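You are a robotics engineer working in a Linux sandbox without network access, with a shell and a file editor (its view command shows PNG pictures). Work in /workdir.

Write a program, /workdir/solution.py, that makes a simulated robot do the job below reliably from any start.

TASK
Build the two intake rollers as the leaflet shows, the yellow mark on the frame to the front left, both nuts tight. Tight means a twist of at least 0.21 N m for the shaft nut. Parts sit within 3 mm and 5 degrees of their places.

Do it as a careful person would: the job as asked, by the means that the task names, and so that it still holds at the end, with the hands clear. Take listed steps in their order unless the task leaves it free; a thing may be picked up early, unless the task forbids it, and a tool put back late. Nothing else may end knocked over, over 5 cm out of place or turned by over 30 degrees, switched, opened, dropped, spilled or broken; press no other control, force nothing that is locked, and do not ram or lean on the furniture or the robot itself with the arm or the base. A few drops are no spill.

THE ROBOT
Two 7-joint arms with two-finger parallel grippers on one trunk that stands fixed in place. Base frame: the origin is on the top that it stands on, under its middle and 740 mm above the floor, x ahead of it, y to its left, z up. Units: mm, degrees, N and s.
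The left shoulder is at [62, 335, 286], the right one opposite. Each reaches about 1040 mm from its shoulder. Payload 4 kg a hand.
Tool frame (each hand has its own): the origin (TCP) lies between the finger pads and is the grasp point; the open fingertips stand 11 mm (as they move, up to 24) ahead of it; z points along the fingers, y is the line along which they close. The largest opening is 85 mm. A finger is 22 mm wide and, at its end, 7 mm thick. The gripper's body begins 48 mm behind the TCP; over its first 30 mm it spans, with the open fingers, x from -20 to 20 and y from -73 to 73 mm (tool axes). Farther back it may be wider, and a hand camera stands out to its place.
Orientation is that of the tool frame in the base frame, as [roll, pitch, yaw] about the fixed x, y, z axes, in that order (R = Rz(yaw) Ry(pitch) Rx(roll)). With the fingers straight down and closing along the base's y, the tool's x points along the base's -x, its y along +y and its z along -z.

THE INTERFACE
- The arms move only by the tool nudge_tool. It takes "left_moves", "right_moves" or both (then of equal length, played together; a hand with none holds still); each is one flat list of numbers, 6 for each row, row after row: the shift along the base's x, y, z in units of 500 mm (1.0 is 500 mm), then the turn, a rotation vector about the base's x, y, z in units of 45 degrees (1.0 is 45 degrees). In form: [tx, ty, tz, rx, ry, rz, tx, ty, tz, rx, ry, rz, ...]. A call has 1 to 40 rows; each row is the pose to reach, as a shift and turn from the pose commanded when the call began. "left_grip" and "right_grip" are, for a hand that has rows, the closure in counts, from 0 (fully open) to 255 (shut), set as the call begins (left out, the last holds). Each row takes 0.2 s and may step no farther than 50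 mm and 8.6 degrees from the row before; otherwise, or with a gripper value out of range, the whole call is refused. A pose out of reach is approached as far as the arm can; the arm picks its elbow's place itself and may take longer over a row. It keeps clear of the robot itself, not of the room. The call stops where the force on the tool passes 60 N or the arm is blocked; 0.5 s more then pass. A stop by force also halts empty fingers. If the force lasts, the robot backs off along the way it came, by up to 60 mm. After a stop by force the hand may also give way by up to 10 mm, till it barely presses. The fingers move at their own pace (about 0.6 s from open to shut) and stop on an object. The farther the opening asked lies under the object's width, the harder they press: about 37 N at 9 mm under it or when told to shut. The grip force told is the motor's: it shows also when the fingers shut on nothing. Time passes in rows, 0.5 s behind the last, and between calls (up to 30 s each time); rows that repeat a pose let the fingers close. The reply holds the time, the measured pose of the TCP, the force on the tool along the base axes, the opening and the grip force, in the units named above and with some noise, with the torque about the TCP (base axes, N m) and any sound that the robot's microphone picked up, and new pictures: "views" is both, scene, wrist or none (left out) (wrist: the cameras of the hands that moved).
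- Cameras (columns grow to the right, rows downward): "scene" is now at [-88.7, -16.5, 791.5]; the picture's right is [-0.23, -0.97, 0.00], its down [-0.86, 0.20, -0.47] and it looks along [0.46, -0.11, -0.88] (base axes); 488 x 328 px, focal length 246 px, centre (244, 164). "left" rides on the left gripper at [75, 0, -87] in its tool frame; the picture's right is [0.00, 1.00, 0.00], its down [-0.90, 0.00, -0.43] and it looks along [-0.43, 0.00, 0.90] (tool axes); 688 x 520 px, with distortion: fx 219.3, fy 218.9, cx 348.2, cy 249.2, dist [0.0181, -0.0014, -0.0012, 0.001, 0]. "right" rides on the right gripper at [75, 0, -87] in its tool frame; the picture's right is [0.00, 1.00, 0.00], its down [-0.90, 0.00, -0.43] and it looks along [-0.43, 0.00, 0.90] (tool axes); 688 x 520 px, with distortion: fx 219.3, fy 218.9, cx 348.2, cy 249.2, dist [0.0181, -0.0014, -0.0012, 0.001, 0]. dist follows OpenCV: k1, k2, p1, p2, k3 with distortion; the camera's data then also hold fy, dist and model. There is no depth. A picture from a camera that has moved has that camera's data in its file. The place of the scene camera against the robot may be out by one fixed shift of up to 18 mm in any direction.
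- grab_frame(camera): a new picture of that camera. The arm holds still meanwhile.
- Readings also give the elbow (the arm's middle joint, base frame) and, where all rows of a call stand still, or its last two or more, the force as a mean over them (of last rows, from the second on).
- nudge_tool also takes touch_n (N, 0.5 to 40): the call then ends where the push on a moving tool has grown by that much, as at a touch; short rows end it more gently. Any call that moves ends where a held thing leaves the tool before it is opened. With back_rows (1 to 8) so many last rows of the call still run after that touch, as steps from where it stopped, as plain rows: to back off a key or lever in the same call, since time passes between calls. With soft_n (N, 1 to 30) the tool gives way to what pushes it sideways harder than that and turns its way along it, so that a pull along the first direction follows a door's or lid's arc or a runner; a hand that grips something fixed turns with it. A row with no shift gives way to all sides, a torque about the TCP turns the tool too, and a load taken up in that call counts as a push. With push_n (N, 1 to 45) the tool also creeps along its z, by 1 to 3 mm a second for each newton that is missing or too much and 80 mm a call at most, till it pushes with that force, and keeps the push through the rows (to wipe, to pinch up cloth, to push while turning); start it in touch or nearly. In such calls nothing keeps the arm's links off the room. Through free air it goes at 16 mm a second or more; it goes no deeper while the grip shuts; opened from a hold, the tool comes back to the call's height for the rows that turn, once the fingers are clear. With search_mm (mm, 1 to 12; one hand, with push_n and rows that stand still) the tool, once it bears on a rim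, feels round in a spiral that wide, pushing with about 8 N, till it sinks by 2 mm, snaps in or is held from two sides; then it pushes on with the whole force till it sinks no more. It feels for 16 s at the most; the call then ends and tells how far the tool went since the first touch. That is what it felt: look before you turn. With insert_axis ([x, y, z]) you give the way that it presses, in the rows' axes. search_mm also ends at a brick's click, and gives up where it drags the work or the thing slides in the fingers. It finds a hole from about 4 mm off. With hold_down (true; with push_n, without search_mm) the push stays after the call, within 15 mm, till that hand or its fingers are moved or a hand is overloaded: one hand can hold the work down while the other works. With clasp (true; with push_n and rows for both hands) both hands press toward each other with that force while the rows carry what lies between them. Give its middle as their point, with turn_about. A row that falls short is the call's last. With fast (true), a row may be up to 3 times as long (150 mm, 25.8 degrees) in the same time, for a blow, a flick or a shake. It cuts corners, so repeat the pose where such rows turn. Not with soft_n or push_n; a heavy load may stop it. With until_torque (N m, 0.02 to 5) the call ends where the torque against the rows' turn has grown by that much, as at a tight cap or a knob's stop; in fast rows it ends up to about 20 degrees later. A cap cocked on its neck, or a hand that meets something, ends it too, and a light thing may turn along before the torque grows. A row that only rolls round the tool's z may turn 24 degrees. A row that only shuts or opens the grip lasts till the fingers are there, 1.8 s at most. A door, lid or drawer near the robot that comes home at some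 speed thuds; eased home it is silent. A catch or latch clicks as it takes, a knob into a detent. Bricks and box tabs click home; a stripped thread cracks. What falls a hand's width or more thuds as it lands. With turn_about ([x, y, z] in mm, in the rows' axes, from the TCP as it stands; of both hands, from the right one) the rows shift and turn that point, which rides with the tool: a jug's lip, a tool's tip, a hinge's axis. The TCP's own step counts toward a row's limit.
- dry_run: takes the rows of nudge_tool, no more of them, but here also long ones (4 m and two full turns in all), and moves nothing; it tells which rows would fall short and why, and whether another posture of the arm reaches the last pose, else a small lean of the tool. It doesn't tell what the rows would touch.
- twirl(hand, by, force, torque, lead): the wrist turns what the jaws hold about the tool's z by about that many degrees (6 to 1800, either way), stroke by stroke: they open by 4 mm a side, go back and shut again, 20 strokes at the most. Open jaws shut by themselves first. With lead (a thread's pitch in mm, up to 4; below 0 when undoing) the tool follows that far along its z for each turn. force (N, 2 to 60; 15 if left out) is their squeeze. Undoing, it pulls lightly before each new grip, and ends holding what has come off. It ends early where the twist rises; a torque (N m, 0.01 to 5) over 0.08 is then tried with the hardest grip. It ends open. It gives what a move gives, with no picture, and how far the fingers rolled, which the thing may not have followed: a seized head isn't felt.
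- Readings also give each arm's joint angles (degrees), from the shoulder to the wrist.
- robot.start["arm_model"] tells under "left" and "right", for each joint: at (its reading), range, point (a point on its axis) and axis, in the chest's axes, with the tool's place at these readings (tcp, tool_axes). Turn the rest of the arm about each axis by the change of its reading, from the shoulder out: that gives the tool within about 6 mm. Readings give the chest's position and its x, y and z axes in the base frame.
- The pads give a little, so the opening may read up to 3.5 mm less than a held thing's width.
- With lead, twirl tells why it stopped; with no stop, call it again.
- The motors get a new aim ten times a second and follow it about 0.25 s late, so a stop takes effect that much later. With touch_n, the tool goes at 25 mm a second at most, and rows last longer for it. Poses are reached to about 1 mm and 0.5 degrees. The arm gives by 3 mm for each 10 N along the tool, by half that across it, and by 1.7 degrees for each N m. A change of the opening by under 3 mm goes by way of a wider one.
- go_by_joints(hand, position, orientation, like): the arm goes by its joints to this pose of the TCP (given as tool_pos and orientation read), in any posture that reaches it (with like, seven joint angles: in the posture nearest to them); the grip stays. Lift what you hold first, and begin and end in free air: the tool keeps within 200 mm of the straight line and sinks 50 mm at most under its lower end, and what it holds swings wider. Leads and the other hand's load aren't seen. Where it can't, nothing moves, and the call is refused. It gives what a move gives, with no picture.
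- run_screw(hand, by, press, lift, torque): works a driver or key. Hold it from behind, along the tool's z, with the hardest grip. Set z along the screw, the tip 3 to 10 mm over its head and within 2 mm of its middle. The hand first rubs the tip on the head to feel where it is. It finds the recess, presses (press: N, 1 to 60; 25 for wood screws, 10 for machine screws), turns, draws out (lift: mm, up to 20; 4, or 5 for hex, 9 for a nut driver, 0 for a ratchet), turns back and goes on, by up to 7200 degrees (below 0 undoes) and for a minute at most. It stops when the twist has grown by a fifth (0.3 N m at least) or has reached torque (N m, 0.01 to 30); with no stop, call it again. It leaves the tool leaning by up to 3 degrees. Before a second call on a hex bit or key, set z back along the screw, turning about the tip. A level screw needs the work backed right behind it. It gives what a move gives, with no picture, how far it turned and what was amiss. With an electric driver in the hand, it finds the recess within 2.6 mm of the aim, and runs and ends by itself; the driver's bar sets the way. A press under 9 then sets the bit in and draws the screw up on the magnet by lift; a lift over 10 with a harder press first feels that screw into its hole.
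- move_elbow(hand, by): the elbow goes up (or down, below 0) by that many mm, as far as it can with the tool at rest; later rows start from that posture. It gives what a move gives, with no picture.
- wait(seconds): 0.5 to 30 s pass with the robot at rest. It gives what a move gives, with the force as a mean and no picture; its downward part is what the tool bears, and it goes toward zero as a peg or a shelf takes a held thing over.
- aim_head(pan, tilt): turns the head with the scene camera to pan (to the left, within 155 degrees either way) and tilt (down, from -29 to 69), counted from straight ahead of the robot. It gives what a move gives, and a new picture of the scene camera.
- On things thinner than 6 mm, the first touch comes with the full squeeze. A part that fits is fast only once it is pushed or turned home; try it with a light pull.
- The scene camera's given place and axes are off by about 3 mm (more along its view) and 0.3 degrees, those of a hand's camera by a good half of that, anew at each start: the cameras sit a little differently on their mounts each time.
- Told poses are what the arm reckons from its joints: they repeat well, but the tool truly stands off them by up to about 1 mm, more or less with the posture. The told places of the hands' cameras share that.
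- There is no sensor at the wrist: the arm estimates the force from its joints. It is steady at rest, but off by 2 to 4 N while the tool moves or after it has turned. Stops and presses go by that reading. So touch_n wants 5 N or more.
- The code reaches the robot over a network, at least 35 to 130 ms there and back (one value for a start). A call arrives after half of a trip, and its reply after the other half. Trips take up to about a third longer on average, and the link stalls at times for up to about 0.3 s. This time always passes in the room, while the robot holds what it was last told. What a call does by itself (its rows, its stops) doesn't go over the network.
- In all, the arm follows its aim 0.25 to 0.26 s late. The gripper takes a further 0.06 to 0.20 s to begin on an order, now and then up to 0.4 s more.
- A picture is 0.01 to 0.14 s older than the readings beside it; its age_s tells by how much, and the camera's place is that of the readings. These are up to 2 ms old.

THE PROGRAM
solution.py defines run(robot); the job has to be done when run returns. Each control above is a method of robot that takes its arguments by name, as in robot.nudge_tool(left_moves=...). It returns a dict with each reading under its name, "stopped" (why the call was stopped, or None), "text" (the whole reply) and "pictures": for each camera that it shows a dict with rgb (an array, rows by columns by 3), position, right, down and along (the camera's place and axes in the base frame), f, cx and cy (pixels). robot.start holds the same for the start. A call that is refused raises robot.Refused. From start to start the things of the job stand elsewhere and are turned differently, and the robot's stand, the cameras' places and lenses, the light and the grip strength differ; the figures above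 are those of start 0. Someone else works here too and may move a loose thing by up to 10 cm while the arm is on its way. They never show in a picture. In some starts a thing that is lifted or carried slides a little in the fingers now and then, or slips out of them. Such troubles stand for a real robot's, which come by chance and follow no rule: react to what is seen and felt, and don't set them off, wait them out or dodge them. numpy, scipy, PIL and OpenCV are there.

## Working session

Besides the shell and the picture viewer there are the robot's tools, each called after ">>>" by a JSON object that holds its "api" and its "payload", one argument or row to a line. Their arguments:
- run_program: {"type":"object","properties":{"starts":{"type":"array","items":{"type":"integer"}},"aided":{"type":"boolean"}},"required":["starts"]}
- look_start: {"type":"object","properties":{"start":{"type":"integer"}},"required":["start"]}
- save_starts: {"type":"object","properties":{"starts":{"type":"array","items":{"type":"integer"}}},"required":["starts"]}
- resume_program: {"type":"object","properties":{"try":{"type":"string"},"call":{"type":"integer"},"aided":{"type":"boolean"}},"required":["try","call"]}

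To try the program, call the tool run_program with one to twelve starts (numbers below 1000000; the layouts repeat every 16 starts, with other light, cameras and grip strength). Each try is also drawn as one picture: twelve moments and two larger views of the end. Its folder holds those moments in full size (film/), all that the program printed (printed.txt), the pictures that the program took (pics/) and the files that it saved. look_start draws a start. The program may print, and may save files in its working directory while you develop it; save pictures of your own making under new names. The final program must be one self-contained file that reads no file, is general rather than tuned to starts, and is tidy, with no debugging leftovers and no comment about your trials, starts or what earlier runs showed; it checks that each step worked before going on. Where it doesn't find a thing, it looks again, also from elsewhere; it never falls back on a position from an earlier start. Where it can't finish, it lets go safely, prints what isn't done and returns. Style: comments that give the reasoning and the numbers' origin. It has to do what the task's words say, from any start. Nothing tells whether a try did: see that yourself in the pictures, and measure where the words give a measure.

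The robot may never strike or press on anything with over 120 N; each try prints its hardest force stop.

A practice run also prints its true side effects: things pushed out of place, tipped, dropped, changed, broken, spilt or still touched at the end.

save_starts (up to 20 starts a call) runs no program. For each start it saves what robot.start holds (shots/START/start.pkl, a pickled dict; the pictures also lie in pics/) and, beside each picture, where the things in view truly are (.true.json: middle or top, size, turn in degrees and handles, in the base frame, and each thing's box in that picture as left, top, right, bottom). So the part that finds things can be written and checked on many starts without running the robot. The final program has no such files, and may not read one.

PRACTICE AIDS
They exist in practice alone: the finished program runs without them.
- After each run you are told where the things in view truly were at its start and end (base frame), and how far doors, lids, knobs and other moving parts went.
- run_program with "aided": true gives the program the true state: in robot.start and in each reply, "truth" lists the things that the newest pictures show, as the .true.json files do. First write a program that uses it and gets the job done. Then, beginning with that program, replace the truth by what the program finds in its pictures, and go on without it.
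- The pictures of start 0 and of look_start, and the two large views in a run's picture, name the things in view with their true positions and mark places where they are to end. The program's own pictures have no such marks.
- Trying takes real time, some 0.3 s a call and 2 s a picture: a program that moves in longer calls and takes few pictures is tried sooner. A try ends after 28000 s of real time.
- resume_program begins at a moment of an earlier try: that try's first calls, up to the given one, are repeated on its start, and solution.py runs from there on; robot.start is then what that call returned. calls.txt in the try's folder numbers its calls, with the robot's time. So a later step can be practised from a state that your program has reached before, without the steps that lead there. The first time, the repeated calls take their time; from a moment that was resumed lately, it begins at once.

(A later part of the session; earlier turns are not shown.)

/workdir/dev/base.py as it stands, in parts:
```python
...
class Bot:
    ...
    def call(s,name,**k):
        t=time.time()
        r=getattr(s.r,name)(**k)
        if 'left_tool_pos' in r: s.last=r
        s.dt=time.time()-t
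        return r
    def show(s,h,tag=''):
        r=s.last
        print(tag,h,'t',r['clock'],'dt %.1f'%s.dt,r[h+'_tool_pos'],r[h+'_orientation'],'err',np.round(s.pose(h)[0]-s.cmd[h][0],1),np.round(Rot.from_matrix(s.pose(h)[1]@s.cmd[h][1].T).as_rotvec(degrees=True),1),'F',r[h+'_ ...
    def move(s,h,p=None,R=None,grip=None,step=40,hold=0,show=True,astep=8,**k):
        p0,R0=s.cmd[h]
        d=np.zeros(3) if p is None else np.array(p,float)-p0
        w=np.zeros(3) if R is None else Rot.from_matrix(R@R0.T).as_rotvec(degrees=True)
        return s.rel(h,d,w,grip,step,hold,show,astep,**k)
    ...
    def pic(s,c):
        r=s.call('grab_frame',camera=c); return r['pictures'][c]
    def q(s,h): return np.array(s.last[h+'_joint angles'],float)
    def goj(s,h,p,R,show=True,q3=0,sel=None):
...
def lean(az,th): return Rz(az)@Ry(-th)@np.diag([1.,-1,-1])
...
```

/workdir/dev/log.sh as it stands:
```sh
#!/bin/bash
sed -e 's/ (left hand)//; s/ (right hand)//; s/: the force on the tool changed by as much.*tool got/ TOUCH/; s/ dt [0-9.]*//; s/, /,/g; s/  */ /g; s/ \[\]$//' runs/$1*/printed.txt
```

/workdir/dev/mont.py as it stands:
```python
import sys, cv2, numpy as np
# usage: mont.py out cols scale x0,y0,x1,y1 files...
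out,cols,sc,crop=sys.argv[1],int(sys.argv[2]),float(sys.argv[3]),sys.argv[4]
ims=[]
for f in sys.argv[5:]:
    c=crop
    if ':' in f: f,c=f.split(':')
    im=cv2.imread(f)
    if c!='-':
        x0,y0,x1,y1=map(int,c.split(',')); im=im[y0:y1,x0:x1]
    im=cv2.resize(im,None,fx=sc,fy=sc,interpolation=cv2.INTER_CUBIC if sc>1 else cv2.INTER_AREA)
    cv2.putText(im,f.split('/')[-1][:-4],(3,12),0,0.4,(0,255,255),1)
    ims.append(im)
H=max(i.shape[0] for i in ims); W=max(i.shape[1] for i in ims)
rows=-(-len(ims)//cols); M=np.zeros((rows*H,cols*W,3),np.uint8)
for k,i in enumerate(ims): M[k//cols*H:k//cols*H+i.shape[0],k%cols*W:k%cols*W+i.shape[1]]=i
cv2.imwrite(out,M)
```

```bash
cd /workdir; dev/log.sh 009 | sed 's/mv left//' | cut -c1-170 | head -14; P=runs/009_start1/pics; python3 dev/mont.py dev/a.png 6 1.3 258,210,438,400 $(ls $P/*left.png | tail -n 11)
```

```text
 t 191.7 [489.8,139.1,166.5] [179.9,-37.9,50.3] err [ 0.5 -0.9 0. ] [-0. -0. 0.4] F [-0.9,-0.8,-0.6] T [0.25,-0.12,-0.41] op 50.7 29.4
 t 193.8 [490.4,138.9,166.6] [-179.9,-37.9,54.9] err [ 1.1 -1.1 0.1] [0.1 0.1 0.1] F [-2.1,0.9,-0.8] T [0.08,-0.26,-0.81] op 50.7 30.2
 t 195.9 [491.1,138.4,166.5] [-180.0,-37.9,59.8] err [ 1.8 -1.6 0. ] [ 0. 0.1 -0. ] F [-1.1,1.6,-0.8] T [0.13,-0.28,-0.76] op 50.4 29.3
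 t 197.2 [491.1,138.4,166.4] [-180.0,-37.9,59.8] err [ 1.8 -1.6 0. ] [ 0. 0.1 -0. ] F [-0.5,1.9,-0.1] T [0.03,-0.09,-0.71] op 50.4 29.3 ["stopped in row 3 TOUCH"]
 t 198.3 [491.2,138.3,166.4] [180.0,-37.9,60.3] err [ 1.9 -1.7 0. ] [0. 0.1 0.5] F [0.0,-0.9,0.7] T [0.01,0.03,0.05] op 65.2 0.1
 t 199.7 [490.7,138.7,326.9] [-180.0,-37.6,60.3] err [ 1.4 -1.3 0.5] [-0.2 0.2 0.5] F [-0.1,-0.8,1.1] T [0.05,-0.09,0.01] op 65.2 0.1
 t 202.4 [406.9,448.0,250.0] [179.9,0.2,30.1] err [ 0.9 -1. 0. ] [-0.2 0.1 0.1] F [0.2,0.9,3.4] T [-0.05,-0.1,0.04] op 65.2 0.1
 t 204.1 [407.4,447.3,80.0] [-179.7,0.0,30.2] err [ 1.4 -1.7 0. ] [0.3 0.2 0.2] F [0.2,0.2,2.2] T [-0.02,-0.16,0.03] op 45.1 0.0
 t 206.5 [407.0,447.3,37.9] [-179.7,0.0,30.2] err [ 1. -1.7 -0.1] [0.3 0.2 0.2] F [-1.5,-0.7,0.8] T [0.22,-0.08,0.02] op 45.1 0.1
 t 208.2 [408.8,444.4,38.5] [179.9,-0.1,29.9] err [ 2.8 -4.6 0.5] [-0. -0.1 -0.1] F [0.6,-4.0,0.4] T [-0.15,-0.07,-0.01] op 28.0 29.7 ['heard: thud']
 t 209.8 [407.5,447.9,238.1] [-179.7,0.0,30.2] err [ 1.5 -1.1 0.1] [0.3 0.2 0.2] F [1.4,0.0,-0.9] T [0.03,0.26,0.02] op 28.0 29.7
 t 213.4 [496.1,32.9,231.0] [-179.8,-0.2,30.2] err [ 1.1 -2.1 1. ] [ 0.3 -0.1 0.2] F [-0.5,1.6,-0.4] T [-0.12,-0.11,0.01] op 28.0 30.3
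 t 214.9 [496.9,33.8,203.9] [-179.8,-0.2,30.2] err [ 1.9 -1.2 0.9] [ 0.3 -0.1 0.2] F [0.4,0.7,-0.8] T [-0.05,0.15,0.01] op 28.0 29.7
 t 218.1 [496.9,33.3,195.8] [-179.7,-0.2,30.2] err [ 1.9 -1.7 0. ] [ 0.4 -0. 0.2] F [-1.2,1.4,0.5] T [-0.19,-0.26,0.01] op 28.0 29.5 ["stopped in row 12 TOUCH"]
```

View /workdir/dev/a.png

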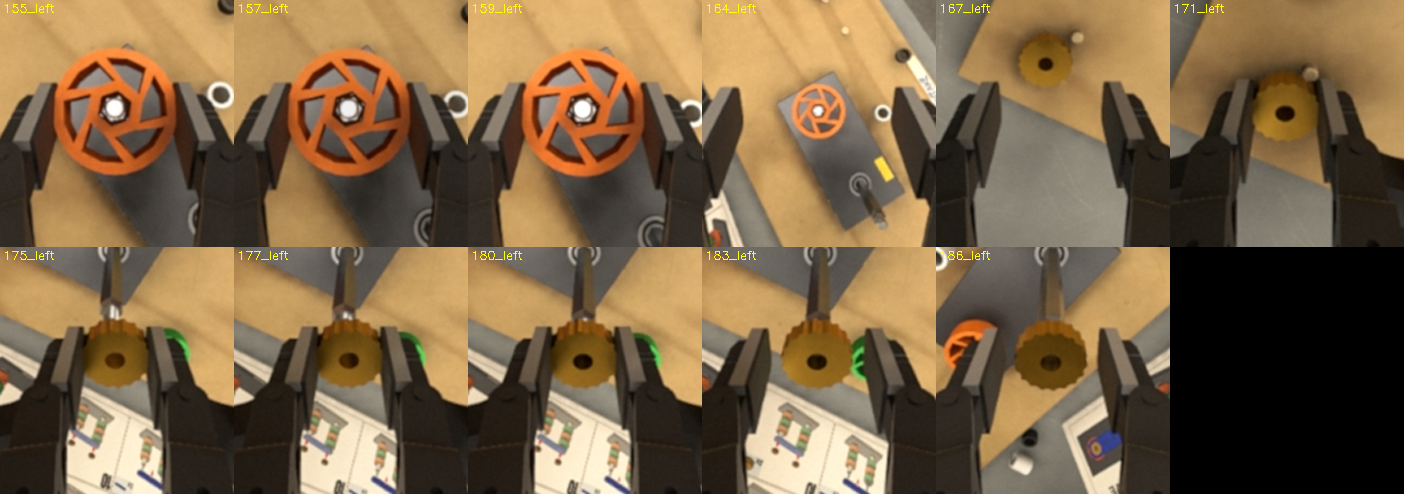

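```bash
cd /workdir; cat dev/base.py > solution.py; cat >> solution.py <<'E'
def run(robot):
    b=Bot(robot); t0=time.time()
    def both(pl,pr):
        d={'left':np.array(pl,float)-b.cmd['left'][0],'right':np.array(pr,float)-b.cmd['right'][0]}
        n=int(max(np.linalg.norm(v) for v in d.values())/45)+1
        k={h+'_moves':[float(x) for i in range(n+1) for x in np.r_[d[h]/500*min(1,(i+1)/n),0,0,0]] for h in d}
        r=b.call('nudge_tool',views='wrist',**k)
        for h in d: b.cmd[h]=(b.cmd[h][0]+d[h],b.cmd[h][1])
        if r['stopped'] or 'reach' in r['text']: b.show('left')
    both(np.r_[b.cmd['left'][0][:2],370],np.r_[b.cmd['right'][0][:2],370])
    R=lean(0,10)
    b.goj('left',[350,430,320],R,show=False)
    b.goj('right',[400,-130,320],R,show=False)
    b.pic('left'); b.pic('right')
    both([570,400,320],[630,-130,320])
    both([630,130,320],[570,-400,320])
    both([400,130,320],[350,-430,320])
    b.move('left',[350,430,320],show=False)
    b.pic('scene')
    print(time.strftime('%X',time.gmtime(t0)),time.time()-t0,b.q('left'),b.q('right'))
E
```

```text
(no output)
```

>>> {"api": "run_program", "payload": {
  "starts": [0,2,4,8]
}}

```text
start 0: the program ran to its end; ended at 24 s after 10 calls; force stops 0; side effects: none; picture: runs/010_start0/film.png
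truly, at the start (base frame, mm): long spacer middle [500.0, -262.0, 11.0], turned 45.0 degrees; green intake wheel middle [553.0, -115.0, 21.0], turned -72.0 degrees; short spacer middle [162.0, -113.0, 6.0], turned -4.0 degrees; orange intake wheel middle [801.0, 183.0, 19.0], turned -130.0 degrees; short spacer middle [437.0, 145.0, 12.0], turned 51.0 degrees; green intake wheel middle [538.0, 217.0, 21.0], turned -111.0 degrees; short spacer middle [173.0, -190.0, 18.0], turned -107.0 degrees; short spacer middle [568.0, 66.0, 18.0], turned -87.0 degrees; orange intake wheel middle [332.0, -368.0, 21.0], turned -171.0 degrees; short spacer middle [252.0, -384.0, 18.0], turned -139.0 degrees; green intake wheel middle [488.0, -164.0, 21.0], turned 68.0 degrees; short spacer middle [723.0, 350.0, 6.0], turned -34.0 degrees; orange intake wheel middle [657.0, -56.0, 21.0], turned 144.0 degrees; long spacer middle [754.0, 256.0, 13.0], turned 97.0 degrees; side plate middle [198.0, -290.0, 26.0], turned 135.0 degrees; shaft nut middle [647.0, 258.0, 19.0], turned 45.0 degrees
truly, at the end (base frame, mm): long spacer middle [500.0, -262.0, 11.0], turned 45.0 degrees; green intake wheel middle [553.0, -115.0, 21.0], turned -72.0 degrees; short spacer middle [162.0, -113.0, 6.0], turned -4.0 degrees; orange intake wheel middle [801.0, 183.0, 19.0], turned -130.0 degrees; short spacer middle [437.0, 145.0, 12.0], turned 51.0 degrees; green intake wheel middle [538.0, 217.0, 21.0], turned -111.0 degrees; short spacer middle [173.0, -190.0, 18.0], turned -107.0 degrees; short spacer middle [568.0, 66.0, 18.0], turned -87.0 degrees; orange intake wheel middle [332.0, -368.0, 21.0], turned -171.0 degrees; short spacer middle [252.0, -384.0, 18.0], turned -139.0 degrees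; green intake wheel middle [488.0, -164.0, 21.0], turned 68.0 degrees; short spacer middle [723.0, 350.0, 6.0], turned -34.0 degrees; orange intake wheel middle [657.0, -56.0, 21.0], turned 144.0 degrees; long spacer middle [754.0, 256.0, 13.0], turned 97.0 degrees; side plate middle [198.0, -290.0, 26.0], turned 135.0 degrees; shaft nut middle [647.0, 258.0, 19.0], turned 45.0 degrees
22:54:36 39.57875871658325 [  2.5  -7.6  22.2 111.6  -0.5  66.1  20. ] [-13.2  -6.9   8.6 111.4  -2.9  66.1  22.7]

start 2: the program ran to its end; ended at 30 s after 10 calls; force stops 0; side effects: none; picture: runs/010_start2/film.png
truly, at the start (base frame, mm): long spacer middle [466.0, -324.0, 13.0], turned -179.0 degrees; green intake wheel middle [518.0, -78.0, 21.0], turned 176.0 degrees; short spacer middle [560.0, -322.0, 11.0], turned -3.0 degrees; orange intake wheel middle [390.0, 533.0, 10.0], turned -92.0 degrees; short spacer middle [534.0, 319.0, 18.0], turned -167.0 degrees; green intake wheel middle [398.0, 322.0, 21.0], turned -117.0 degrees; short spacer middle [679.0, 228.0, 6.0], turned -36.0 degrees; short spacer middle [549.0, 227.0, 18.0], turned 14.0 degrees; orange intake wheel middle [625.0, -2.0, 21.0], turned -43.0 degrees; short spacer middle [674.0, -110.0, 12.0], turned -81.0 degrees; green intake wheel middle [377.0, -175.0, 21.0], turned 55.0 degrees; short spacer middle [450.0, 213.0, 18.0], turned 108.0 degrees; orange intake wheel middle [675.0, 395.0, 18.0], turned -140.0 degrees; long spacer middle [323.0, 438.0, 13.0], turned -145.0 degrees; side plate middle [495.0, -265.0, 26.0], turned -180.0 degrees; shaft nut middle [417.0, 457.0, 19.0], turned -143.0 degrees
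truly, at the end (base frame, mm): long spacer middle [466.0, -324.0, 13.0], turned -179.0 degrees; green intake wheel middle [518.0, -78.0, 21.0], turned 176.0 degrees; short spacer middle [560.0, -322.0, 11.0], turned -3.0 degrees; orange intake wheel middle [390.0, 533.0, 10.0], turned -92.0 degrees; short spacer middle [534.0, 319.0, 18.0], turned -167.0 degrees; green intake wheel middle [398.0, 322.0, 21.0], turned -117.0 degrees; short spacer middle [679.0, 228.0, 6.0], turned -36.0 degrees; short spacer middle [549.0, 227.0, 18.0], turned 14.0 degrees; orange intake wheel middle [625.0, -2.0, 21.0], turned -43.0 degrees; short spacer middle [674.0, -110.0, 12.0], turned -81.0 degrees; green intake wheel middle [377.0, -175.0, 21.0], turned 55.0 degrees; short spacer middle [450.0, 213.0, 18.0], turned 108.0 degrees; orange intake wheel middle [675.0, 395.0, 18.0], turned -140.0 degrees; long spacer middle [323.0, 438.0, 13.0], turned -145.0 degrees; side plate middle [495.0, -265.0, 26.0], turned -180.0 degrees; shaft nut middle [417.0, 457.0, 19.0], turned -143.0 degrees
22:54:37 44.9815878868103 [  3.2  -7.8  22.6 111.7  -0.2  66.1  19.5] [-13.6  -6.8   8.4 111.4  -3.1  66.1  22.9]

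start 4: the program ran to its end; ended at 26 s after 10 calls; force stops 0; side effects: none; picture: runs/010_start4/film.png
truly, at the start (base frame, mm): long spacer middle [141.0, -294.0, 13.0], turned 124.0 degrees; green intake wheel middle [329.0, -330.0, 21.0], turned -136.0 degrees; short spacer middle [613.0, 93.0, 18.0], turned -139.0 degrees; orange intake wheel middle [759.0, 329.0, 10.0], turned 124.0 degrees; short spacer middle [651.0, -64.0, 18.0], turned -140.0 degrees; green intake wheel middle [804.0, 53.0, 16.0], turned -55.0 degrees; short spacer middle [141.0, -255.0, 11.0], turned 138.0 degrees; short spacer middle [731.0, -39.0, 6.0], turned -144.0 degrees; orange intake wheel middle [431.0, -296.0, 21.0], turned -13.0 degrees; short spacer middle [281.0, -233.0, 18.0], turned 108.0 degrees; green intake wheel middle [161.0, -112.0, 16.0], turned -84.0 degrees; short spacer middle [619.0, 260.0, 18.0], turned 132.0 degrees; orange intake wheel middle [586.0, -134.0, 21.0], turned 102.0 degrees; long spacer middle [599.0, 210.0, 24.0], turned 53.0 degrees; side plate middle [233.0, -255.0, 26.0], turned 135.0 degrees; shaft nut middle [682.0, 293.0, 19.0], turned 45.0 degrees
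truly, at the end (base frame, mm): long spacer middle [141.0, -294.0, 13.0], turned 124.0 degrees; green intake wheel middle [329.0, -330.0, 21.0], turned -136.0 degrees; short spacer middle [613.0, 93.0, 18.0], turned -139.0 degrees; orange intake wheel middle [759.0, 329.0, 10.0], turned 124.0 degrees; short spacer middle [651.0, -64.0, 18.0], turned -140.0 degrees; green intake wheel middle [804.0, 53.0, 16.0], turned -55.0 degrees; short spacer middle [141.0, -255.0, 11.0], turned 138.0 degrees; short spacer middle [731.0, -39.0, 6.0], turned -144.0 degrees; orange intake wheel middle [431.0, -296.0, 21.0], turned -13.0 degrees; short spacer middle [281.0, -233.0, 18.0], turned 108.0 degrees; green intake wheel middle [161.0, -112.0, 16.0], turned -84.0 degrees; short spacer middle [619.0, 260.0, 18.0], turned 132.0 degrees; orange intake wheel middle [586.0, -134.0, 21.0], turned 102.0 degrees; long spacer middle [599.0, 210.0, 24.0], turned 53.0 degrees; side plate middle [233.0, -255.0, 26.0], turned 135.0 degrees; shaft nut middle [682.0, 293.0, 19.0], turned 45.0 degrees
22:54:35 40.344234228134155 [  2.4  -7.7  22.3 111.6  -0.5  66.2  20.2] [-13.5  -6.9   8.4 111.4  -2.9  66.1  23. ]

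start 8: the program ran to its end; ended at 29 s after 10 calls; force stops 0; side effects: none; picture: runs/010_start8/film.png
truly, at the start (base frame, mm): long spacer middle [650.0, -229.0, 24.0], turned 2.0 degrees; green intake wheel middle [661.0, -430.0, 21.0], turned -12.0 degrees; short spacer middle [390.0, -13.0, 18.0], turned -141.0 degrees; orange intake wheel middle [512.0, 75.0, 21.0], turned 129.0 degrees; short spacer middle [676.0, -26.0, 6.0], turned -139.0 degrees; green intake wheel middle [385.0, 151.0, 21.0], turned 54.0 degrees; short spacer middle [620.0, -121.0, 18.0], turned 124.0 degrees; short spacer middle [636.0, 154.0, 18.0], turned -131.0 degrees; orange intake wheel middle [541.0, -315.0, 21.0], turned 147.0 degrees; short spacer middle [639.0, -174.0, 18.0], turned -137.0 degrees; green intake wheel middle [391.0, -376.0, 21.0], turned 136.0 degrees; short spacer middle [565.0, 264.0, 18.0], turned -2.0 degrees; orange intake wheel middle [660.0, 50.0, 21.0], turned -72.0 degrees; long spacer middle [379.0, 268.0, 24.0], turned 104.0 degrees; side plate middle [495.0, -465.0, 26.0], turned -180.0 degrees; shaft nut middle [425.0, 240.0, 19.0], turned 90.0 degrees
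truly, at the end (base frame, mm): long spacer middle [650.0, -229.0, 24.0], turned 2.0 degrees; green intake wheel middle [661.0, -430.0, 21.0], turned -12.0 degrees; short spacer middle [390.0, -13.0, 18.0], turned -141.0 degrees; orange intake wheel middle [512.0, 75.0, 21.0], turned 129.0 degrees; short spacer middle [676.0, -26.0, 6.0], turned -139.0 degrees; green intake wheel middle [385.0, 151.0, 21.0], turned 54.0 degrees; short spacer middle [620.0, -121.0, 18.0], turned 124.0 degrees; short spacer middle [636.0, 154.0, 18.0], turned -131.0 degrees; orange intake wheel middle [541.0, -315.0, 21.0], turned 147.0 degrees; short spacer middle [639.0, -174.0, 18.0], turned -137.0 degrees; green intake wheel middle [391.0, -376.0, 21.0], turned 136.0 degrees; short spacer middle [565.0, 264.0, 18.0], turned -2.0 degrees; orange intake wheel middle [660.0, 50.0, 21.0], turned -72.0 degrees; long spacer middle [379.0, 268.0, 24.0], turned 104.0 degrees; side plate middle [495.0, -465.0, 26.0], turned -180.0 degrees; shaft nut middle [425.0, 240.0, 19.0], turned 90.0 degrees
22:54:37 42.5132315158844 [  0.6  -7.7  20.4 111.7  -0.8  66.   20.1] [-12.3  -6.9   9.8 111.4  -3.   66.1  23.2]
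```

>>> {"api": "run_program", "payload": {
  "starts": [1,3,5,6,7,9,10,11,12,13,14,15]
}}

```text
start 1: the program ran to its end; ended at 26 s after 10 calls; force stops 0; side effects: none; picture: runs/011_start1/film.png
truly, at the start (base frame, mm): long spacer middle [570.0, 99.0, 24.0], turned 19.0 degrees; green intake wheel middle [420.0, -75.0, 21.0], turned 107.0 degrees; short spacer middle [644.0, 215.0, 18.0], turned -24.0 degrees; orange intake wheel middle [582.0, 419.0, 21.0], turned 140.0 degrees; short spacer middle [697.0, 379.0, 6.0], turned 54.0 degrees; green intake wheel middle [475.0, 539.0, 10.0], turned -94.0 degrees; short spacer middle [634.0, 27.0, 18.0], turned -48.0 degrees; short spacer middle [645.0, 153.0, 18.0], turned -44.0 degrees; orange intake wheel middle [654.0, -68.0, 21.0], turned -111.0 degrees; short spacer middle [477.0, -173.0, 18.0], turned 16.0 degrees; green intake wheel middle [679.0, -203.0, 17.0], turned 147.0 degrees; short spacer middle [349.0, 257.0, 6.0], turned -116.0 degrees; orange intake wheel middle [603.0, 320.0, 21.0], turned 63.0 degrees; long spacer middle [331.0, 300.0, 11.0], turned 91.0 degrees; side plate middle [495.0, -265.0, 26.0], turned -180.0 degrees; shaft nut middle [406.0, 449.0, 19.0], turned -165.0 degrees
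truly, at the end (base frame, mm): long spacer middle [570.0, 99.0, 24.0], turned 19.0 degrees; green intake wheel middle [420.0, -75.0, 21.0], turned 107.0 degrees; short spacer middle [644.0, 215.0, 18.0], turned -24.0 degrees; orange intake wheel middle [582.0, 419.0, 21.0], turned 140.0 degrees; short spacer middle [697.0, 379.0, 6.0], turned 54.0 degrees; green intake wheel middle [475.0, 539.0, 10.0], turned -94.0 degrees; short spacer middle [634.0, 27.0, 18.0], turned -48.0 degrees; short spacer middle [645.0, 153.0, 18.0], turned -44.0 degrees; orange intake wheel middle [654.0, -68.0, 21.0], turned -111.0 degrees; short spacer middle [477.0, -173.0, 18.0], turned 16.0 degrees; green intake wheel middle [679.0, -203.0, 17.0], turned 147.0 degrees; short spacer middle [349.0, 257.0, 6.0], turned -116.0 degrees; orange intake wheel middle [603.0, 320.0, 21.0], turned 63.0 degrees; long spacer middle [331.0, 300.0, 11.0], turned 91.0 degrees; side plate middle [495.0, -265.0, 26.0], turned -180.0 degrees; shaft nut middle [406.0, 449.0, 19.0], turned -165.0 degrees
22:57:51 38.60249185562134 [  1.3  -7.7  21.4 111.6  -0.8  66.2  20.4] [-12.5  -6.7   9.3 111.2  -2.8  66.3  22.9]

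start 3: the program ran to its end; ended at 31 s after 10 calls; force stops 0; side effects: none; picture: runs/011_start3/film.png
truly, at the start (base frame, mm): long spacer middle [679.0, -60.0, 13.0], turned -34.0 degrees; green intake wheel middle [420.0, -75.0, 21.0], turned 107.0 degrees; short spacer middle [550.0, -170.0, 18.0], turned 14.0 degrees; orange intake wheel middle [464.0, 270.0, 21.0], turned 32.0 degrees; short spacer middle [351.0, 445.0, 6.0], turned 79.0 degrees; green intake wheel middle [320.0, 374.0, 10.0], turned 2.0 degrees; short spacer middle [570.0, 152.0, 18.0], turned -71.0 degrees; short spacer middle [581.0, 84.0, 18.0], turned -127.0 degrees; orange intake wheel middle [469.0, -361.0, 10.0], turned 100.0 degrees; short spacer middle [639.0, 115.0, 18.0], turned 13.0 degrees; green intake wheel middle [632.0, -234.0, 21.0], turned 125.0 degrees; short spacer middle [317.0, 527.0, 6.0], turned 104.0 degrees; orange intake wheel middle [556.0, 374.0, 21.0], turned -102.0 degrees; long spacer middle [632.0, 219.0, 24.0], turned -67.0 degrees; side plate middle [495.0, -265.0, 26.0], turned 180.0 degrees; shaft nut middle [425.0, 440.0, 19.0], turned 90.0 degrees
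truly, at the end (base frame, mm): long spacer middle [679.0, -60.0, 13.0], turned -34.0 degrees; green intake wheel middle [420.0, -75.0, 21.0], turned 107.0 degrees; short spacer middle [550.0, -170.0, 18.0], turned 14.0 degrees; orange intake wheel middle [464.0, 270.0, 21.0], turned 32.0 degrees; short spacer middle [351.0, 445.0, 6.0], turned 79.0 degrees; green intake wheel middle [320.0, 374.0, 10.0], turned 2.0 degrees; short spacer middle [570.0, 152.0, 18.0], turned -71.0 degrees; short spacer middle [581.0, 84.0, 18.0], turned -127.0 degrees; orange intake wheel middle [469.0, -361.0, 10.0], turned 100.0 degrees; short spacer middle [639.0, 115.0, 18.0], turned 13.0 degrees; green intake wheel middle [632.0, -234.0, 21.0], turned 125.0 degrees; short spacer middle [317.0, 527.0, 6.0], turned 104.0 degrees; orange intake wheel middle [556.0, 374.0, 21.0], turned -102.0 degrees; long spacer middle [632.0, 219.0, 24.0], turned -67.0 degrees; side plate middle [495.0, -265.0, 26.0], turned 180.0 degrees; shaft nut middle [425.0, 440.0, 19.0], turned 90.0 degrees
22:56:23 45.279115200042725 [  1.6  -7.6  21.6 111.6  -0.7  66.2  20.2] [-13.   -6.7   9.  111.2  -3.   66.2  23.2]

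start 5: the program ran to its end; ended at 27 s after 10 calls; force stops 0; side effects: none; picture: runs/011_start5/film.png
truly, at the start (base frame, mm): long spacer middle [418.0, -139.0, 24.0], turned 37.0 degrees; green intake wheel middle [655.0, -32.0, 21.0], turned -75.0 degrees; short spacer middle [412.0, -334.0, 6.0], turned -53.0 degrees; orange intake wheel middle [796.0, 213.0, 21.0], turned -147.0 degrees; short spacer middle [554.0, 350.0, 6.0], turned -27.0 degrees; green intake wheel middle [556.0, 216.0, 21.0], turned 36.0 degrees; short spacer middle [261.0, -127.0, 18.0], turned -98.0 degrees; short spacer middle [738.0, 360.0, 6.0], turned 109.0 degrees; orange intake wheel middle [337.0, -155.0, 21.0], turned -162.0 degrees; short spacer middle [481.0, -120.0, 18.0], turned 64.0 degrees; green intake wheel middle [166.0, -129.0, 19.0], turned -106.0 degrees; short spacer middle [800.0, 83.0, 18.0], turned -49.0 degrees; orange intake wheel middle [611.0, 83.0, 21.0], turned 7.0 degrees; long spacer middle [709.0, 276.0, 24.0], turned -175.0 degrees; side plate middle [233.0, -255.0, 26.0], turned 135.0 degrees; shaft nut middle [682.0, 320.0, 19.0], turned 11.0 degrees
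truly, at the end (base frame, mm): long spacer middle [418.0, -139.0, 24.0], turned 37.0 degrees; green intake wheel middle [655.0, -32.0, 21.0], turned -75.0 degrees; short spacer middle [412.0, -334.0, 6.0], turned -53.0 degrees; orange intake wheel middle [796.0, 213.0, 21.0], turned -147.0 degrees; short spacer middle [554.0, 350.0, 6.0], turned -27.0 degrees; green intake wheel middle [556.0, 216.0, 21.0], turned 36.0 degrees; short spacer middle [261.0, -127.0, 18.0], turned -98.0 degrees; short spacer middle [738.0, 360.0, 6.0], turned 109.0 degrees; orange intake wheel middle [337.0, -155.0, 21.0], turned -162.0 degrees; short spacer middle [481.0, -120.0, 18.0], turned 64.0 degrees; green intake wheel middle [166.0, -129.0, 19.0], turned -106.0 degrees; orange intake wheel middle [611.0, 83.0, 21.0], turned 7.0 degrees; long spacer middle [709.0, 276.0, 24.0], turned -175.0 degrees; side plate middle [233.0, -255.0, 26.0], turned 135.0 degrees; shaft nut middle [682.0, 320.0, 19.0], turned 11.0 degrees; shaft nut middle [735.0, 240.0, 19.0], turned 45.0 degrees
22:57:51 37.68041014671326 [  2.1  -7.6  22.2 111.5  -0.8  66.3  20.5] [-13.8  -6.8   8.2 111.3  -3.1  66.2  23.1]

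start 6: the program ran to its end; ended at 29 s after 10 calls; force stops 0; side effects: none; picture: runs/011_start6/film.png
truly, at the start (base frame, mm): long spacer middle [356.0, -205.0, 24.0], turned 116.0 degrees; green intake wheel middle [431.0, -279.0, 21.0], turned -58.0 degrees; short spacer middle [477.0, 138.0, 18.0], turned -139.0 degrees; orange intake wheel middle [834.0, 167.0, 21.0], turned 131.0 degrees; short spacer middle [623.0, 306.0, 18.0], turned 130.0 degrees; green intake wheel middle [708.0, 40.0, 21.0], turned -72.0 degrees; short spacer middle [314.0, -243.0, 18.0], turned 104.0 degrees; short spacer middle [565.0, -46.0, 18.0], turned 29.0 degrees; orange intake wheel middle [151.0, -301.0, 10.0], turned -37.0 degrees; short spacer middle [351.0, -286.0, 18.0], turned 143.0 degrees; green intake wheel middle [228.0, -85.0, 21.0], turned -141.0 degrees; short spacer middle [611.0, 96.0, 18.0], turned 40.0 degrees; orange intake wheel middle [545.0, -105.0, 21.0], turned -144.0 degrees; long spacer middle [607.0, -67.0, 24.0], turned -62.0 degrees; side plate middle [233.0, -255.0, 26.0], turned 135.0 degrees; shaft nut middle [682.0, 293.0, 19.0], turned 45.0 degrees
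truly, at the end (base frame, mm): long spacer middle [356.0, -205.0, 24.0], turned 116.0 degrees; green intake wheel middle [431.0, -279.0, 21.0], turned -58.0 degrees; short spacer middle [477.0, 138.0, 18.0], turned -139.0 degrees; orange intake wheel middle [834.0, 167.0, 21.0], turned 131.0 degrees; short spacer middle [623.0, 306.0, 18.0], turned 130.0 degrees; green intake wheel middle [708.0, 40.0, 21.0], turned -72.0 degrees; short spacer middle [314.0, -243.0, 18.0], turned 104.0 degrees; short spacer middle [565.0, -46.0, 18.0], turned 29.0 degrees; orange intake wheel middle [151.0, -301.0, 10.0], turned -37.0 degrees; short spacer middle [351.0, -286.0, 18.0], turned 143.0 degrees; green intake wheel middle [228.0, -85.0, 21.0], turned -141.0 degrees; short spacer middle [611.0, 96.0, 18.0], turned 40.0 degrees; orange intake wheel middle [545.0, -105.0, 21.0], turned -144.0 degrees; long spacer middle [607.0, -67.0, 24.0], turned -62.0 degrees; side plate middle [233.0, -255.0, 26.0], turned 135.0 degrees; shaft nut middle [682.0, 293.0, 19.0], turned 45.0 degrees
22:57:06 43.193453788757324 [  1.8  -7.8  21.7 111.7  -0.6  66.   20.1] [-13.2  -6.8   8.5 111.3  -2.7  66.2  22.7]

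start 7: the program ran to its end; ended at 30 s after 10 calls; force stops 0; side effects: none; picture: runs/011_start7/film.png
truly, at the start (base frame, mm): long spacer middle [644.0, 43.0, 24.0], turned 52.0 degrees; green intake wheel middle [505.0, -102.0, 21.0], turned -176.0 degrees; short spacer middle [594.0, 159.0, 18.0], turned -64.0 degrees; orange intake wheel middle [384.0, 232.0, 21.0], turned 34.0 degrees; short spacer middle [534.0, 510.0, 6.0], turned 83.0 degrees; green intake wheel middle [672.0, 333.0, 19.0], turned 149.0 degrees; short spacer middle [646.0, -39.0, 18.0], turned 165.0 degrees; short spacer middle [326.0, 392.0, 6.0], turned 64.0 degrees; orange intake wheel middle [655.0, -240.0, 21.0], turned 15.0 degrees; short spacer middle [611.0, -357.0, 6.0], turned -73.0 degrees; green intake wheel middle [350.0, -185.0, 17.0], turned 29.0 degrees; short spacer middle [555.0, 286.0, 18.0], turned -25.0 degrees; orange intake wheel middle [670.0, 223.0, 20.0], turned -18.0 degrees; long spacer middle [576.0, 391.0, 24.0], turned -143.0 degrees; side plate middle [495.0, -265.0, 26.0], turned -180.0 degrees; shaft nut middle [443.0, 458.0, 19.0], turned -29.0 degrees
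truly, at the end (base frame, mm): long spacer middle [644.0, 43.0, 24.0], turned 52.0 degrees; green intake wheel middle [505.0, -102.0, 21.0], turned -176.0 degrees; short spacer middle [594.0, 159.0, 18.0], turned -64.0 degrees; orange intake wheel middle [384.0, 232.0, 21.0], turned 34.0 degrees; short spacer middle [534.0, 510.0, 6.0], turned 83.0 degrees; green intake wheel middle [672.0, 333.0, 19.0], turned 149.0 degrees; short spacer middle [646.0, -39.0, 18.0], turned 165.0 degrees; short spacer middle [326.0, 392.0, 6.0], turned 64.0 degrees; orange intake wheel middle [655.0, -240.0, 21.0], turned 15.0 degrees; short spacer middle [611.0, -357.0, 6.0], turned -73.0 degrees; green intake wheel middle [350.0, -185.0, 17.0], turned 29.0 degrees; short spacer middle [555.0, 286.0, 18.0], turned -25.0 degrees; orange intake wheel middle [670.0, 223.0, 20.0], turned -18.0 degrees; long spacer middle [576.0, 391.0, 24.0], turned -143.0 degrees; side plate middle [495.0, -265.0, 26.0], turned -180.0 degrees; shaft nut middle [443.0, 458.0, 19.0], turned -29.0 degrees
22:57:09 42.99195098876953 [  1.8  -7.6  21.5 111.6  -0.5  66.2  20.1] [-14.9  -6.8   7.3 111.4  -3.2  66.1  23.2]

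start 9: the program ran to its end; ended at 29 s after 10 calls; force stops 0; side effects: none; picture: runs/011_start9/film.png
truly, at the start (base frame, mm): long spacer middle [418.0, -195.0, 24.0], turned 122.0 degrees; green intake wheel middle [556.0, -169.0, 21.0], turned 21.0 degrees; short spacer middle [455.0, -300.0, 11.0], turned -139.0 degrees; orange intake wheel middle [616.0, 340.0, 16.0], turned 53.0 degrees; short spacer middle [762.0, 51.0, 18.0], turned 178.0 degrees; green intake wheel middle [738.0, 363.0, 10.0], turned -159.0 degrees; short spacer middle [157.0, -151.0, 18.0], turned -176.0 degrees; short spacer middle [711.0, 199.0, 18.0], turned -38.0 degrees; orange intake wheel middle [303.0, -181.0, 21.0], turned 25.0 degrees; short spacer middle [325.0, -318.0, 18.0], turned 174.0 degrees; green intake wheel middle [266.0, -68.0, 21.0], turned 112.0 degrees; short spacer middle [460.0, 145.0, 18.0], turned -141.0 degrees; orange intake wheel middle [627.0, -62.0, 21.0], turned 25.0 degrees; long spacer middle [658.0, 134.0, 24.0], turned -61.0 degrees; side plate middle [233.0, -255.0, 26.0], turned 135.0 degrees; shaft nut middle [702.0, 288.0, 19.0], turned 70.0 degrees
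truly, at the end (base frame, mm): long spacer middle [418.0, -195.0, 24.0], turned 122.0 degrees; green intake wheel middle [556.0, -169.0, 21.0], turned 21.0 degrees; short spacer middle [455.0, -300.0, 11.0], turned -139.0 degrees; orange intake wheel middle [616.0, 340.0, 16.0], turned 53.0 degrees; green intake wheel middle [738.0, 363.0, 10.0], turned -159.0 degrees; short spacer middle [157.0, -151.0, 18.0], turned -176.0 degrees; short spacer middle [711.0, 199.0, 18.0], turned -38.0 degrees; orange intake wheel middle [303.0, -181.0, 21.0], turned 25.0 degrees; short spacer middle [325.0, -318.0, 18.0], turned 174.0 degrees; green intake wheel middle [266.0, -68.0, 21.0], turned 112.0 degrees; short spacer middle [460.0, 145.0, 18.0], turned -141.0 degrees; orange intake wheel middle [627.0, -62.0, 21.0], turned 25.0 degrees; long spacer middle [658.0, 134.0, 24.0], turned -61.0 degrees; side plate middle [233.0, -255.0, 26.0], turned 135.0 degrees; shaft nut middle [702.0, 288.0, 19.0], turned 70.0 degrees; intake leaflet middle [226.0, 177.0, 133.0], turned 34.0 degrees
22:56:25 45.952802419662476 [  1.3  -7.6  21.1 111.6  -0.7  66.2  20.1] [-14.1  -6.9   7.7 111.3  -2.9  66.1  22.7]

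start 10: the program ran to its end; ended at 27 s after 10 calls; force stops 0; side effects: none; picture: runs/011_start10/film.png
truly, at the start (base frame, mm): long spacer middle [371.0, -323.0, 24.0], turned -96.0 degrees; green intake wheel middle [593.0, -126.0, 21.0], turned -37.0 degrees; short spacer middle [132.0, 22.0, 6.0], turned -118.0 degrees; orange intake wheel middle [632.0, 116.0, 21.0], turned 127.0 degrees; short spacer middle [589.0, 306.0, 6.0], turned 135.0 degrees; green intake wheel middle [546.0, 172.0, 21.0], turned -101.0 degrees; short spacer middle [618.0, -64.0, 18.0], turned -75.0 degrees; short spacer middle [683.0, -9.0, 18.0], turned 109.0 degrees; orange intake wheel middle [469.0, -272.0, 18.0], turned 55.0 degrees; short spacer middle [520.0, -108.0, 18.0], turned -95.0 degrees; green intake wheel middle [296.0, -185.0, 21.0], turned -7.0 degrees; short spacer middle [806.0, 184.0, 18.0], turned -111.0 degrees; orange intake wheel middle [753.0, 13.0, 18.0], turned -54.0 degrees; long spacer middle [814.0, 129.0, 24.0], turned -159.0 degrees; side plate middle [233.0, -255.0, 26.0], turned 135.0 degrees; shaft nut middle [682.0, 293.0, 19.0], turned 45.0 degrees
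truly, at the end (base frame, mm): long spacer middle [371.0, -323.0, 24.0], turned -96.0 degrees; green intake wheel middle [593.0, -126.0, 21.0], turned -37.0 degrees; short spacer middle [132.0, 22.0, 6.0], turned -118.0 degrees; orange intake wheel middle [632.0, 116.0, 21.0], turned 127.0 degrees; short spacer middle [589.0, 306.0, 6.0], turned 135.0 degrees; green intake wheel middle [546.0, 172.0, 21.0], turned -101.0 degrees; short spacer middle [618.0, -64.0, 18.0], turned -75.0 degrees; short spacer middle [683.0, -9.0, 18.0], turned 109.0 degrees; orange intake wheel middle [469.0, -272.0, 18.0], turned 55.0 degrees; short spacer middle [520.0, -108.0, 18.0], turned -95.0 degrees; green intake wheel middle [296.0, -185.0, 21.0], turned -7.0 degrees; orange intake wheel middle [753.0, 13.0, 18.0], turned -54.0 degrees; long spacer middle [814.0, 129.0, 24.0], turned -159.0 degrees; side plate middle [233.0, -255.0, 26.0], turned 135.0 degrees; shaft nut middle [682.0, 293.0, 19.0], turned 45.0 degrees; shaft nut middle [735.0, 240.0, 19.0], turned 45.0 degrees
22:57:52 38.20987844467163 [  2.4  -7.8  22.5 111.7  -0.8  66.1  20.5] [-13.6  -6.9   8.4 111.5  -3.   66.1  23.1]

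start 11: the program ran to its end; ended at 28 s after 10 calls; force stops 0; side effects: none; picture: runs/011_start11/film.png
truly, at the start (base frame, mm): long spacer middle [330.0, -292.0, 24.0], turned 47.0 degrees; green intake wheel middle [250.0, -67.0, 21.0], turned -135.0 degrees; short spacer middle [438.0, -265.0, 18.0], turned -56.0 degrees; orange intake wheel middle [724.0, 66.0, 21.0], turned -151.0 degrees; short spacer middle [675.0, 4.0, 18.0], turned 41.0 degrees; green intake wheel middle [587.0, 141.0, 21.0], turned 137.0 degrees; short spacer middle [140.0, -253.0, 6.0], turned 63.0 degrees; short spacer middle [733.0, -16.0, 6.0], turned -68.0 degrees; orange intake wheel middle [531.0, -215.0, 17.0], turned -27.0 degrees; short spacer middle [505.0, -150.0, 18.0], turned -107.0 degrees; green intake wheel middle [194.0, -309.0, 16.0], turned -114.0 degrees; short spacer middle [695.0, -62.0, 11.0], turned 42.0 degrees; orange intake wheel middle [583.0, -34.0, 21.0], turned -137.0 degrees; long spacer middle [735.0, 333.0, 13.0], turned -90.0 degrees; side plate middle [233.0, -255.0, 26.0], turned 135.0 degrees; shaft nut middle [682.0, 293.0, 19.0], turned 45.0 degrees
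truly, at the end (base frame, mm): long spacer middle [330.0, -292.0, 24.0], turned 47.0 degrees; green intake wheel middle [250.0, -67.0, 21.0], turned -135.0 degrees; short spacer middle [438.0, -265.0, 18.0], turned -56.0 degrees; orange intake wheel middle [724.0, 66.0, 21.0], turned -151.0 degrees; short spacer middle [675.0, 4.0, 18.0], turned 41.0 degrees; green intake wheel middle [587.0, 141.0, 21.0], turned 137.0 degrees; short spacer middle [140.0, -253.0, 6.0], turned 63.0 degrees; short spacer middle [733.0, -16.0, 6.0], turned -68.0 degrees; orange intake wheel middle [531.0, -215.0, 17.0], turned -27.0 degrees; short spacer middle [505.0, -150.0, 18.0], turned -107.0 degrees; green intake wheel middle [194.0, -309.0, 16.0], turned -114.0 degrees; short spacer middle [695.0, -62.0, 11.0], turned 42.0 degrees; orange intake wheel middle [583.0, -34.0, 21.0], turned -137.0 degrees; long spacer middle [735.0, 333.0, 13.0], turned -90.0 degrees; side plate middle [233.0, -255.0, 26.0], turned 135.0 degrees; shaft nut middle [682.0, 293.0, 19.0], turned 45.0 degrees
22:57:09 45.9342885017395 [  1.9  -7.7  21.6 111.7  -0.6  66.1  20.1] [-13.6  -6.8   8.2 111.4  -2.8  66.1  22.8]

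start 12: the program ran to its end; ended at 28 s after 10 calls; force stops 0; side effects: none; picture: runs/011_start12/film.png
truly, at the start (base frame, mm): long spacer middle [450.0, -264.0, 24.0], turned 23.0 degrees; green intake wheel middle [165.0, -312.0, 10.0], turned 63.0 degrees; short spacer middle [234.0, -349.0, 11.0], turned -50.0 degrees; orange intake wheel middle [807.0, 90.0, 21.0], turned 114.0 degrees; short spacer middle [572.0, -35.0, 18.0], turned -63.0 degrees; green intake wheel middle [644.0, 373.0, 15.0], turned 26.0 degrees; short spacer middle [337.0, -167.0, 18.0], turned -138.0 degrees; short spacer middle [617.0, -85.0, 18.0], turned -10.0 degrees; orange intake wheel middle [506.0, -118.0, 21.0], turned 148.0 degrees; short spacer middle [540.0, -214.0, 11.0], turned 41.0 degrees; green intake wheel middle [251.0, -131.0, 21.0], turned 136.0 degrees; short spacer middle [739.0, 25.0, 18.0], turned 77.0 degrees; orange intake wheel middle [675.0, 131.0, 21.0], turned 81.0 degrees; long spacer middle [460.0, 147.0, 24.0], turned -114.0 degrees; side plate middle [233.0, -255.0, 26.0], turned 135.0 degrees; shaft nut middle [682.0, 293.0, 19.0], turned 45.0 degrees
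truly, at the end (base frame, mm): long spacer middle [450.0, -264.0, 24.0], turned 23.0 degrees; green intake wheel middle [165.0, -312.0, 10.0], turned 63.0 degrees; short spacer middle [234.0, -349.0, 11.0], turned -50.0 degrees; orange intake wheel middle [807.0, 90.0, 21.0], turned 114.0 degrees; short spacer middle [572.0, -35.0, 18.0], turned -63.0 degrees; green intake wheel middle [644.0, 373.0, 15.0], turned 26.0 degrees; short spacer middle [337.0, -167.0, 18.0], turned -138.0 degrees; short spacer middle [617.0, -85.0, 18.0], turned -10.0 degrees; orange intake wheel middle [506.0, -118.0, 21.0], turned 148.0 degrees; short spacer middle [540.0, -214.0, 11.0], turned 41.0 degrees; green intake wheel middle [251.0, -131.0, 21.0], turned 136.0 degrees; short spacer middle [739.0, 25.0, 18.0], turned 77.0 degrees; orange intake wheel middle [675.0, 131.0, 21.0], turned 81.0 degrees; long spacer middle [460.0, 147.0, 24.0], turned -114.0 degrees; side plate middle [233.0, -255.0, 26.0], turned 135.0 degrees; shaft nut middle [682.0, 293.0, 19.0], turned 45.0 degrees
22:56:24 42.09464359283447 [  1.5  -7.7  21.3 111.7  -0.7  66.1  20.2] [-13.6  -6.8   8.5 111.3  -3.1  66.2  23. ]

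start 13: the program ran to its end; ended at 28 s after 10 calls; force stops 0; side effects: none; picture: runs/011_start13/film.png
truly, at the start (base frame, mm): long spacer middle [531.0, -122.0, 24.0], turned -115.0 degrees; green intake wheel middle [382.0, -119.0, 21.0], turned 153.0 degrees; short spacer middle [598.0, 129.0, 18.0], turned -49.0 degrees; orange intake wheel middle [671.0, 334.0, 19.0], turned -103.0 degrees; short spacer middle [522.0, 534.0, 6.0], turned 11.0 degrees; green intake wheel middle [421.0, 282.0, 21.0], turned 24.0 degrees; short spacer middle [431.0, 530.0, 6.0], turned -31.0 degrees; orange intake wheel middle [663.0, -101.0, 21.0], turned 25.0 degrees; short spacer middle [643.0, 3.0, 18.0], turned -151.0 degrees; green intake wheel middle [502.0, -334.0, 15.0], turned 44.0 degrees; short spacer middle [355.0, 433.0, 12.0], turned 140.0 degrees; orange intake wheel middle [655.0, 419.0, 21.0], turned 116.0 degrees; long spacer middle [590.0, 290.0, 24.0], turned 18.0 degrees; side plate middle [495.0, -265.0, 26.0], turned -180.0 degrees; shaft nut middle [425.0, 440.0, 19.0], turned 90.0 degrees; shaft nut middle [477.0, 456.0, 19.0], turned 153.0 degrees
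truly, at the end (base frame, mm): long spacer middle [531.0, -122.0, 24.0], turned -115.0 degrees; green intake wheel middle [382.0, -119.0, 21.0], turned 153.0 degrees; short spacer middle [598.0, 129.0, 18.0], turned -49.0 degrees; orange intake wheel middle [671.0, 334.0, 19.0], turned -103.0 degrees; short spacer middle [522.0, 534.0, 6.0], turned 11.0 degrees; green intake wheel middle [421.0, 282.0, 21.0], turned 24.0 degrees; short spacer middle [687.0, 123.0, 6.0], turned 56.0 degrees; short spacer middle [431.0, 530.0, 6.0], turned -31.0 degrees; orange intake wheel middle [663.0, -101.0, 21.0], turned 25.0 degrees; short spacer middle [643.0, 3.0, 18.0], turned -151.0 degrees; green intake wheel middle [502.0, -334.0, 15.0], turned 44.0 degrees; short spacer middle [355.0, 433.0, 12.0], turned 140.0 degrees; orange intake wheel middle [655.0, 419.0, 21.0], turned 116.0 degrees; long spacer middle [590.0, 290.0, 24.0], turned 18.0 degrees; side plate middle [495.0, -265.0, 26.0], turned -180.0 degrees; shaft nut middle [425.0, 440.0, 19.0], turned 90.0 degrees
22:57:09 44.539881467819214 [  1.9  -7.7  21.6 111.7  -0.5  66.1  19.8] [-12.3  -6.8   9.5 111.3  -2.7  66.2  22.8]

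start 14: the program ran to its end; ended at 28 s after 10 calls; force stops 0; side effects: none; picture: runs/011_start14/film.png
truly, at the start (base frame, mm): long spacer middle [688.0, -336.0, 13.0], turned -136.0 degrees; green intake wheel middle [450.0, -345.0, 21.0], turned -88.0 degrees; short spacer middle [658.0, -396.0, 18.0], turned 157.0 degrees; orange intake wheel middle [455.0, 42.0, 21.0], turned -174.0 degrees; short spacer middle [395.0, 313.0, 11.0], turned -5.0 degrees; green intake wheel middle [650.0, 157.0, 21.0], turned -172.0 degrees; short spacer middle [598.0, -227.0, 18.0], turned -113.0 degrees; short spacer middle [402.0, -21.0, 18.0], turned 29.0 degrees; orange intake wheel middle [675.0, -273.0, 18.0], turned -116.0 degrees; short spacer middle [597.0, -129.0, 18.0], turned 0.0 degrees; green intake wheel middle [359.0, -369.0, 19.0], turned 153.0 degrees; short spacer middle [564.0, 310.0, 6.0], turned 142.0 degrees; orange intake wheel middle [659.0, -42.0, 21.0], turned 3.0 degrees; long spacer middle [569.0, 4.0, 24.0], turned 13.0 degrees; side plate middle [495.0, -465.0, 26.0], turned 180.0 degrees; shaft nut middle [444.0, 223.0, 19.0], turned -115.0 degrees
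truly, at the end (base frame, mm): long spacer middle [688.0, -336.0, 13.0], turned -136.0 degrees; green intake wheel middle [450.0, -345.0, 21.0], turned -88.0 degrees; short spacer middle [658.0, -396.0, 18.0], turned 157.0 degrees; orange intake wheel middle [455.0, 42.0, 21.0], turned -174.0 degrees; short spacer middle [395.0, 313.0, 11.0], turned -5.0 degrees; green intake wheel middle [650.0, 157.0, 21.0], turned -172.0 degrees; short spacer middle [598.0, -227.0, 18.0], turned -113.0 degrees; short spacer middle [402.0, -21.0, 18.0], turned 29.0 degrees; orange intake wheel middle [675.0, -273.0, 18.0], turned -116.0 degrees; short spacer middle [597.0, -129.0, 18.0], turned 0.0 degrees; green intake wheel middle [359.0, -369.0, 19.0], turned 153.0 degrees; short spacer middle [564.0, 310.0, 6.0], turned 142.0 degrees; orange intake wheel middle [659.0, -42.0, 21.0], turned 3.0 degrees; long spacer middle [569.0, 4.0, 24.0], turned 13.0 degrees; side plate middle [495.0, -465.0, 26.0], turned 180.0 degrees; shaft nut middle [444.0, 223.0, 19.0], turned -115.0 degrees
22:57:49 38.98036003112793 [  2.   -7.8  22.1 111.7  -0.7  66.   20.4] [-11.7  -7.   10.  111.5  -2.6  66.   22.4]

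start 15: the program ran to its end; ended at 28 s after 10 calls; force stops 0; side effects: none; picture: runs/011_start15/film.png
truly, at the start (base frame, mm): long spacer middle [486.0, -357.0, 13.0], turned -121.0 degrees; green intake wheel middle [630.0, -53.0, 21.0], turned 66.0 degrees; short spacer middle [612.0, -215.0, 18.0], turned 45.0 degrees; orange intake wheel middle [671.0, 147.0, 19.0], turned 83.0 degrees; short spacer middle [440.0, 499.0, 12.0], turned 135.0 degrees; green intake wheel middle [423.0, 314.0, 21.0], turned 175.0 degrees; short spacer middle [629.0, 30.0, 18.0], turned 87.0 degrees; short spacer middle [559.0, 362.0, 18.0], turned -132.0 degrees; orange intake wheel middle [674.0, -163.0, 18.0], turned -176.0 degrees; short spacer middle [489.0, -209.0, 18.0], turned -70.0 degrees; green intake wheel middle [513.0, -64.0, 21.0], turned 14.0 degrees; short spacer middle [510.0, 313.0, 18.0], turned -30.0 degrees; orange intake wheel middle [676.0, 351.0, 18.0], turned 170.0 degrees; long spacer middle [330.0, 352.0, 13.0], turned -97.0 degrees; side plate middle [495.0, -265.0, 26.0], turned -180.0 degrees; shaft nut middle [425.0, 440.0, 19.0], turned 90.0 degrees
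truly, at the end (base frame, mm): long spacer middle [486.0, -357.0, 13.0], turned -121.0 degrees; green intake wheel middle [630.0, -53.0, 21.0], turned 66.0 degrees; short spacer middle [612.0, -215.0, 18.0], turned 45.0 degrees; orange intake wheel middle [671.0, 147.0, 19.0], turned 83.0 degrees; short spacer middle [440.0, 499.0, 12.0], turned 135.0 degrees; green intake wheel middle [423.0, 314.0, 21.0], turned 175.0 degrees; short spacer middle [629.0, 30.0, 18.0], turned 87.0 degrees; short spacer middle [559.0, 362.0, 18.0], turned -132.0 degrees; orange intake wheel middle [674.0, -163.0, 18.0], turned -176.0 degrees; short spacer middle [489.0, -209.0, 18.0], turned -70.0 degrees; green intake wheel middle [513.0, -64.0, 21.0], turned 14.0 degrees; short spacer middle [510.0, 313.0, 18.0], turned -30.0 degrees; orange intake wheel middle [676.0, 351.0, 18.0], turned 170.0 degrees; long spacer middle [330.0, 352.0, 13.0], turned -97.0 degrees; side plate middle [495.0, -265.0, 26.0], turned -180.0 degrees; shaft nut middle [425.0, 440.0, 19.0], turned 90.0 degrees
22:56:23 42.470056772232056 [  1.8  -7.6  21.5 111.5  -0.6  66.2  20. ] [-13.6  -6.8   8.4 111.3  -3.   66.3  22.9]
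```

```bash
cd /workdir; ls runs/010_start4/pics/*.png | xargs -n1 basename | tr '\n' ' '; P=runs/010_start4/pics; python3 dev/mont.py dev/a.png 3 0.7 0,0,688,400 $(ls $P/*.png | tail -n 9)
```

```text
000_left.png 000_right.png 000_scene.png 001_left.png 001_right.png 006_left.png 007_right.png 008_left.png 008_right.png 009_left.png 009_right.png 010_left.png 010_right.png 013_scene.png 
```

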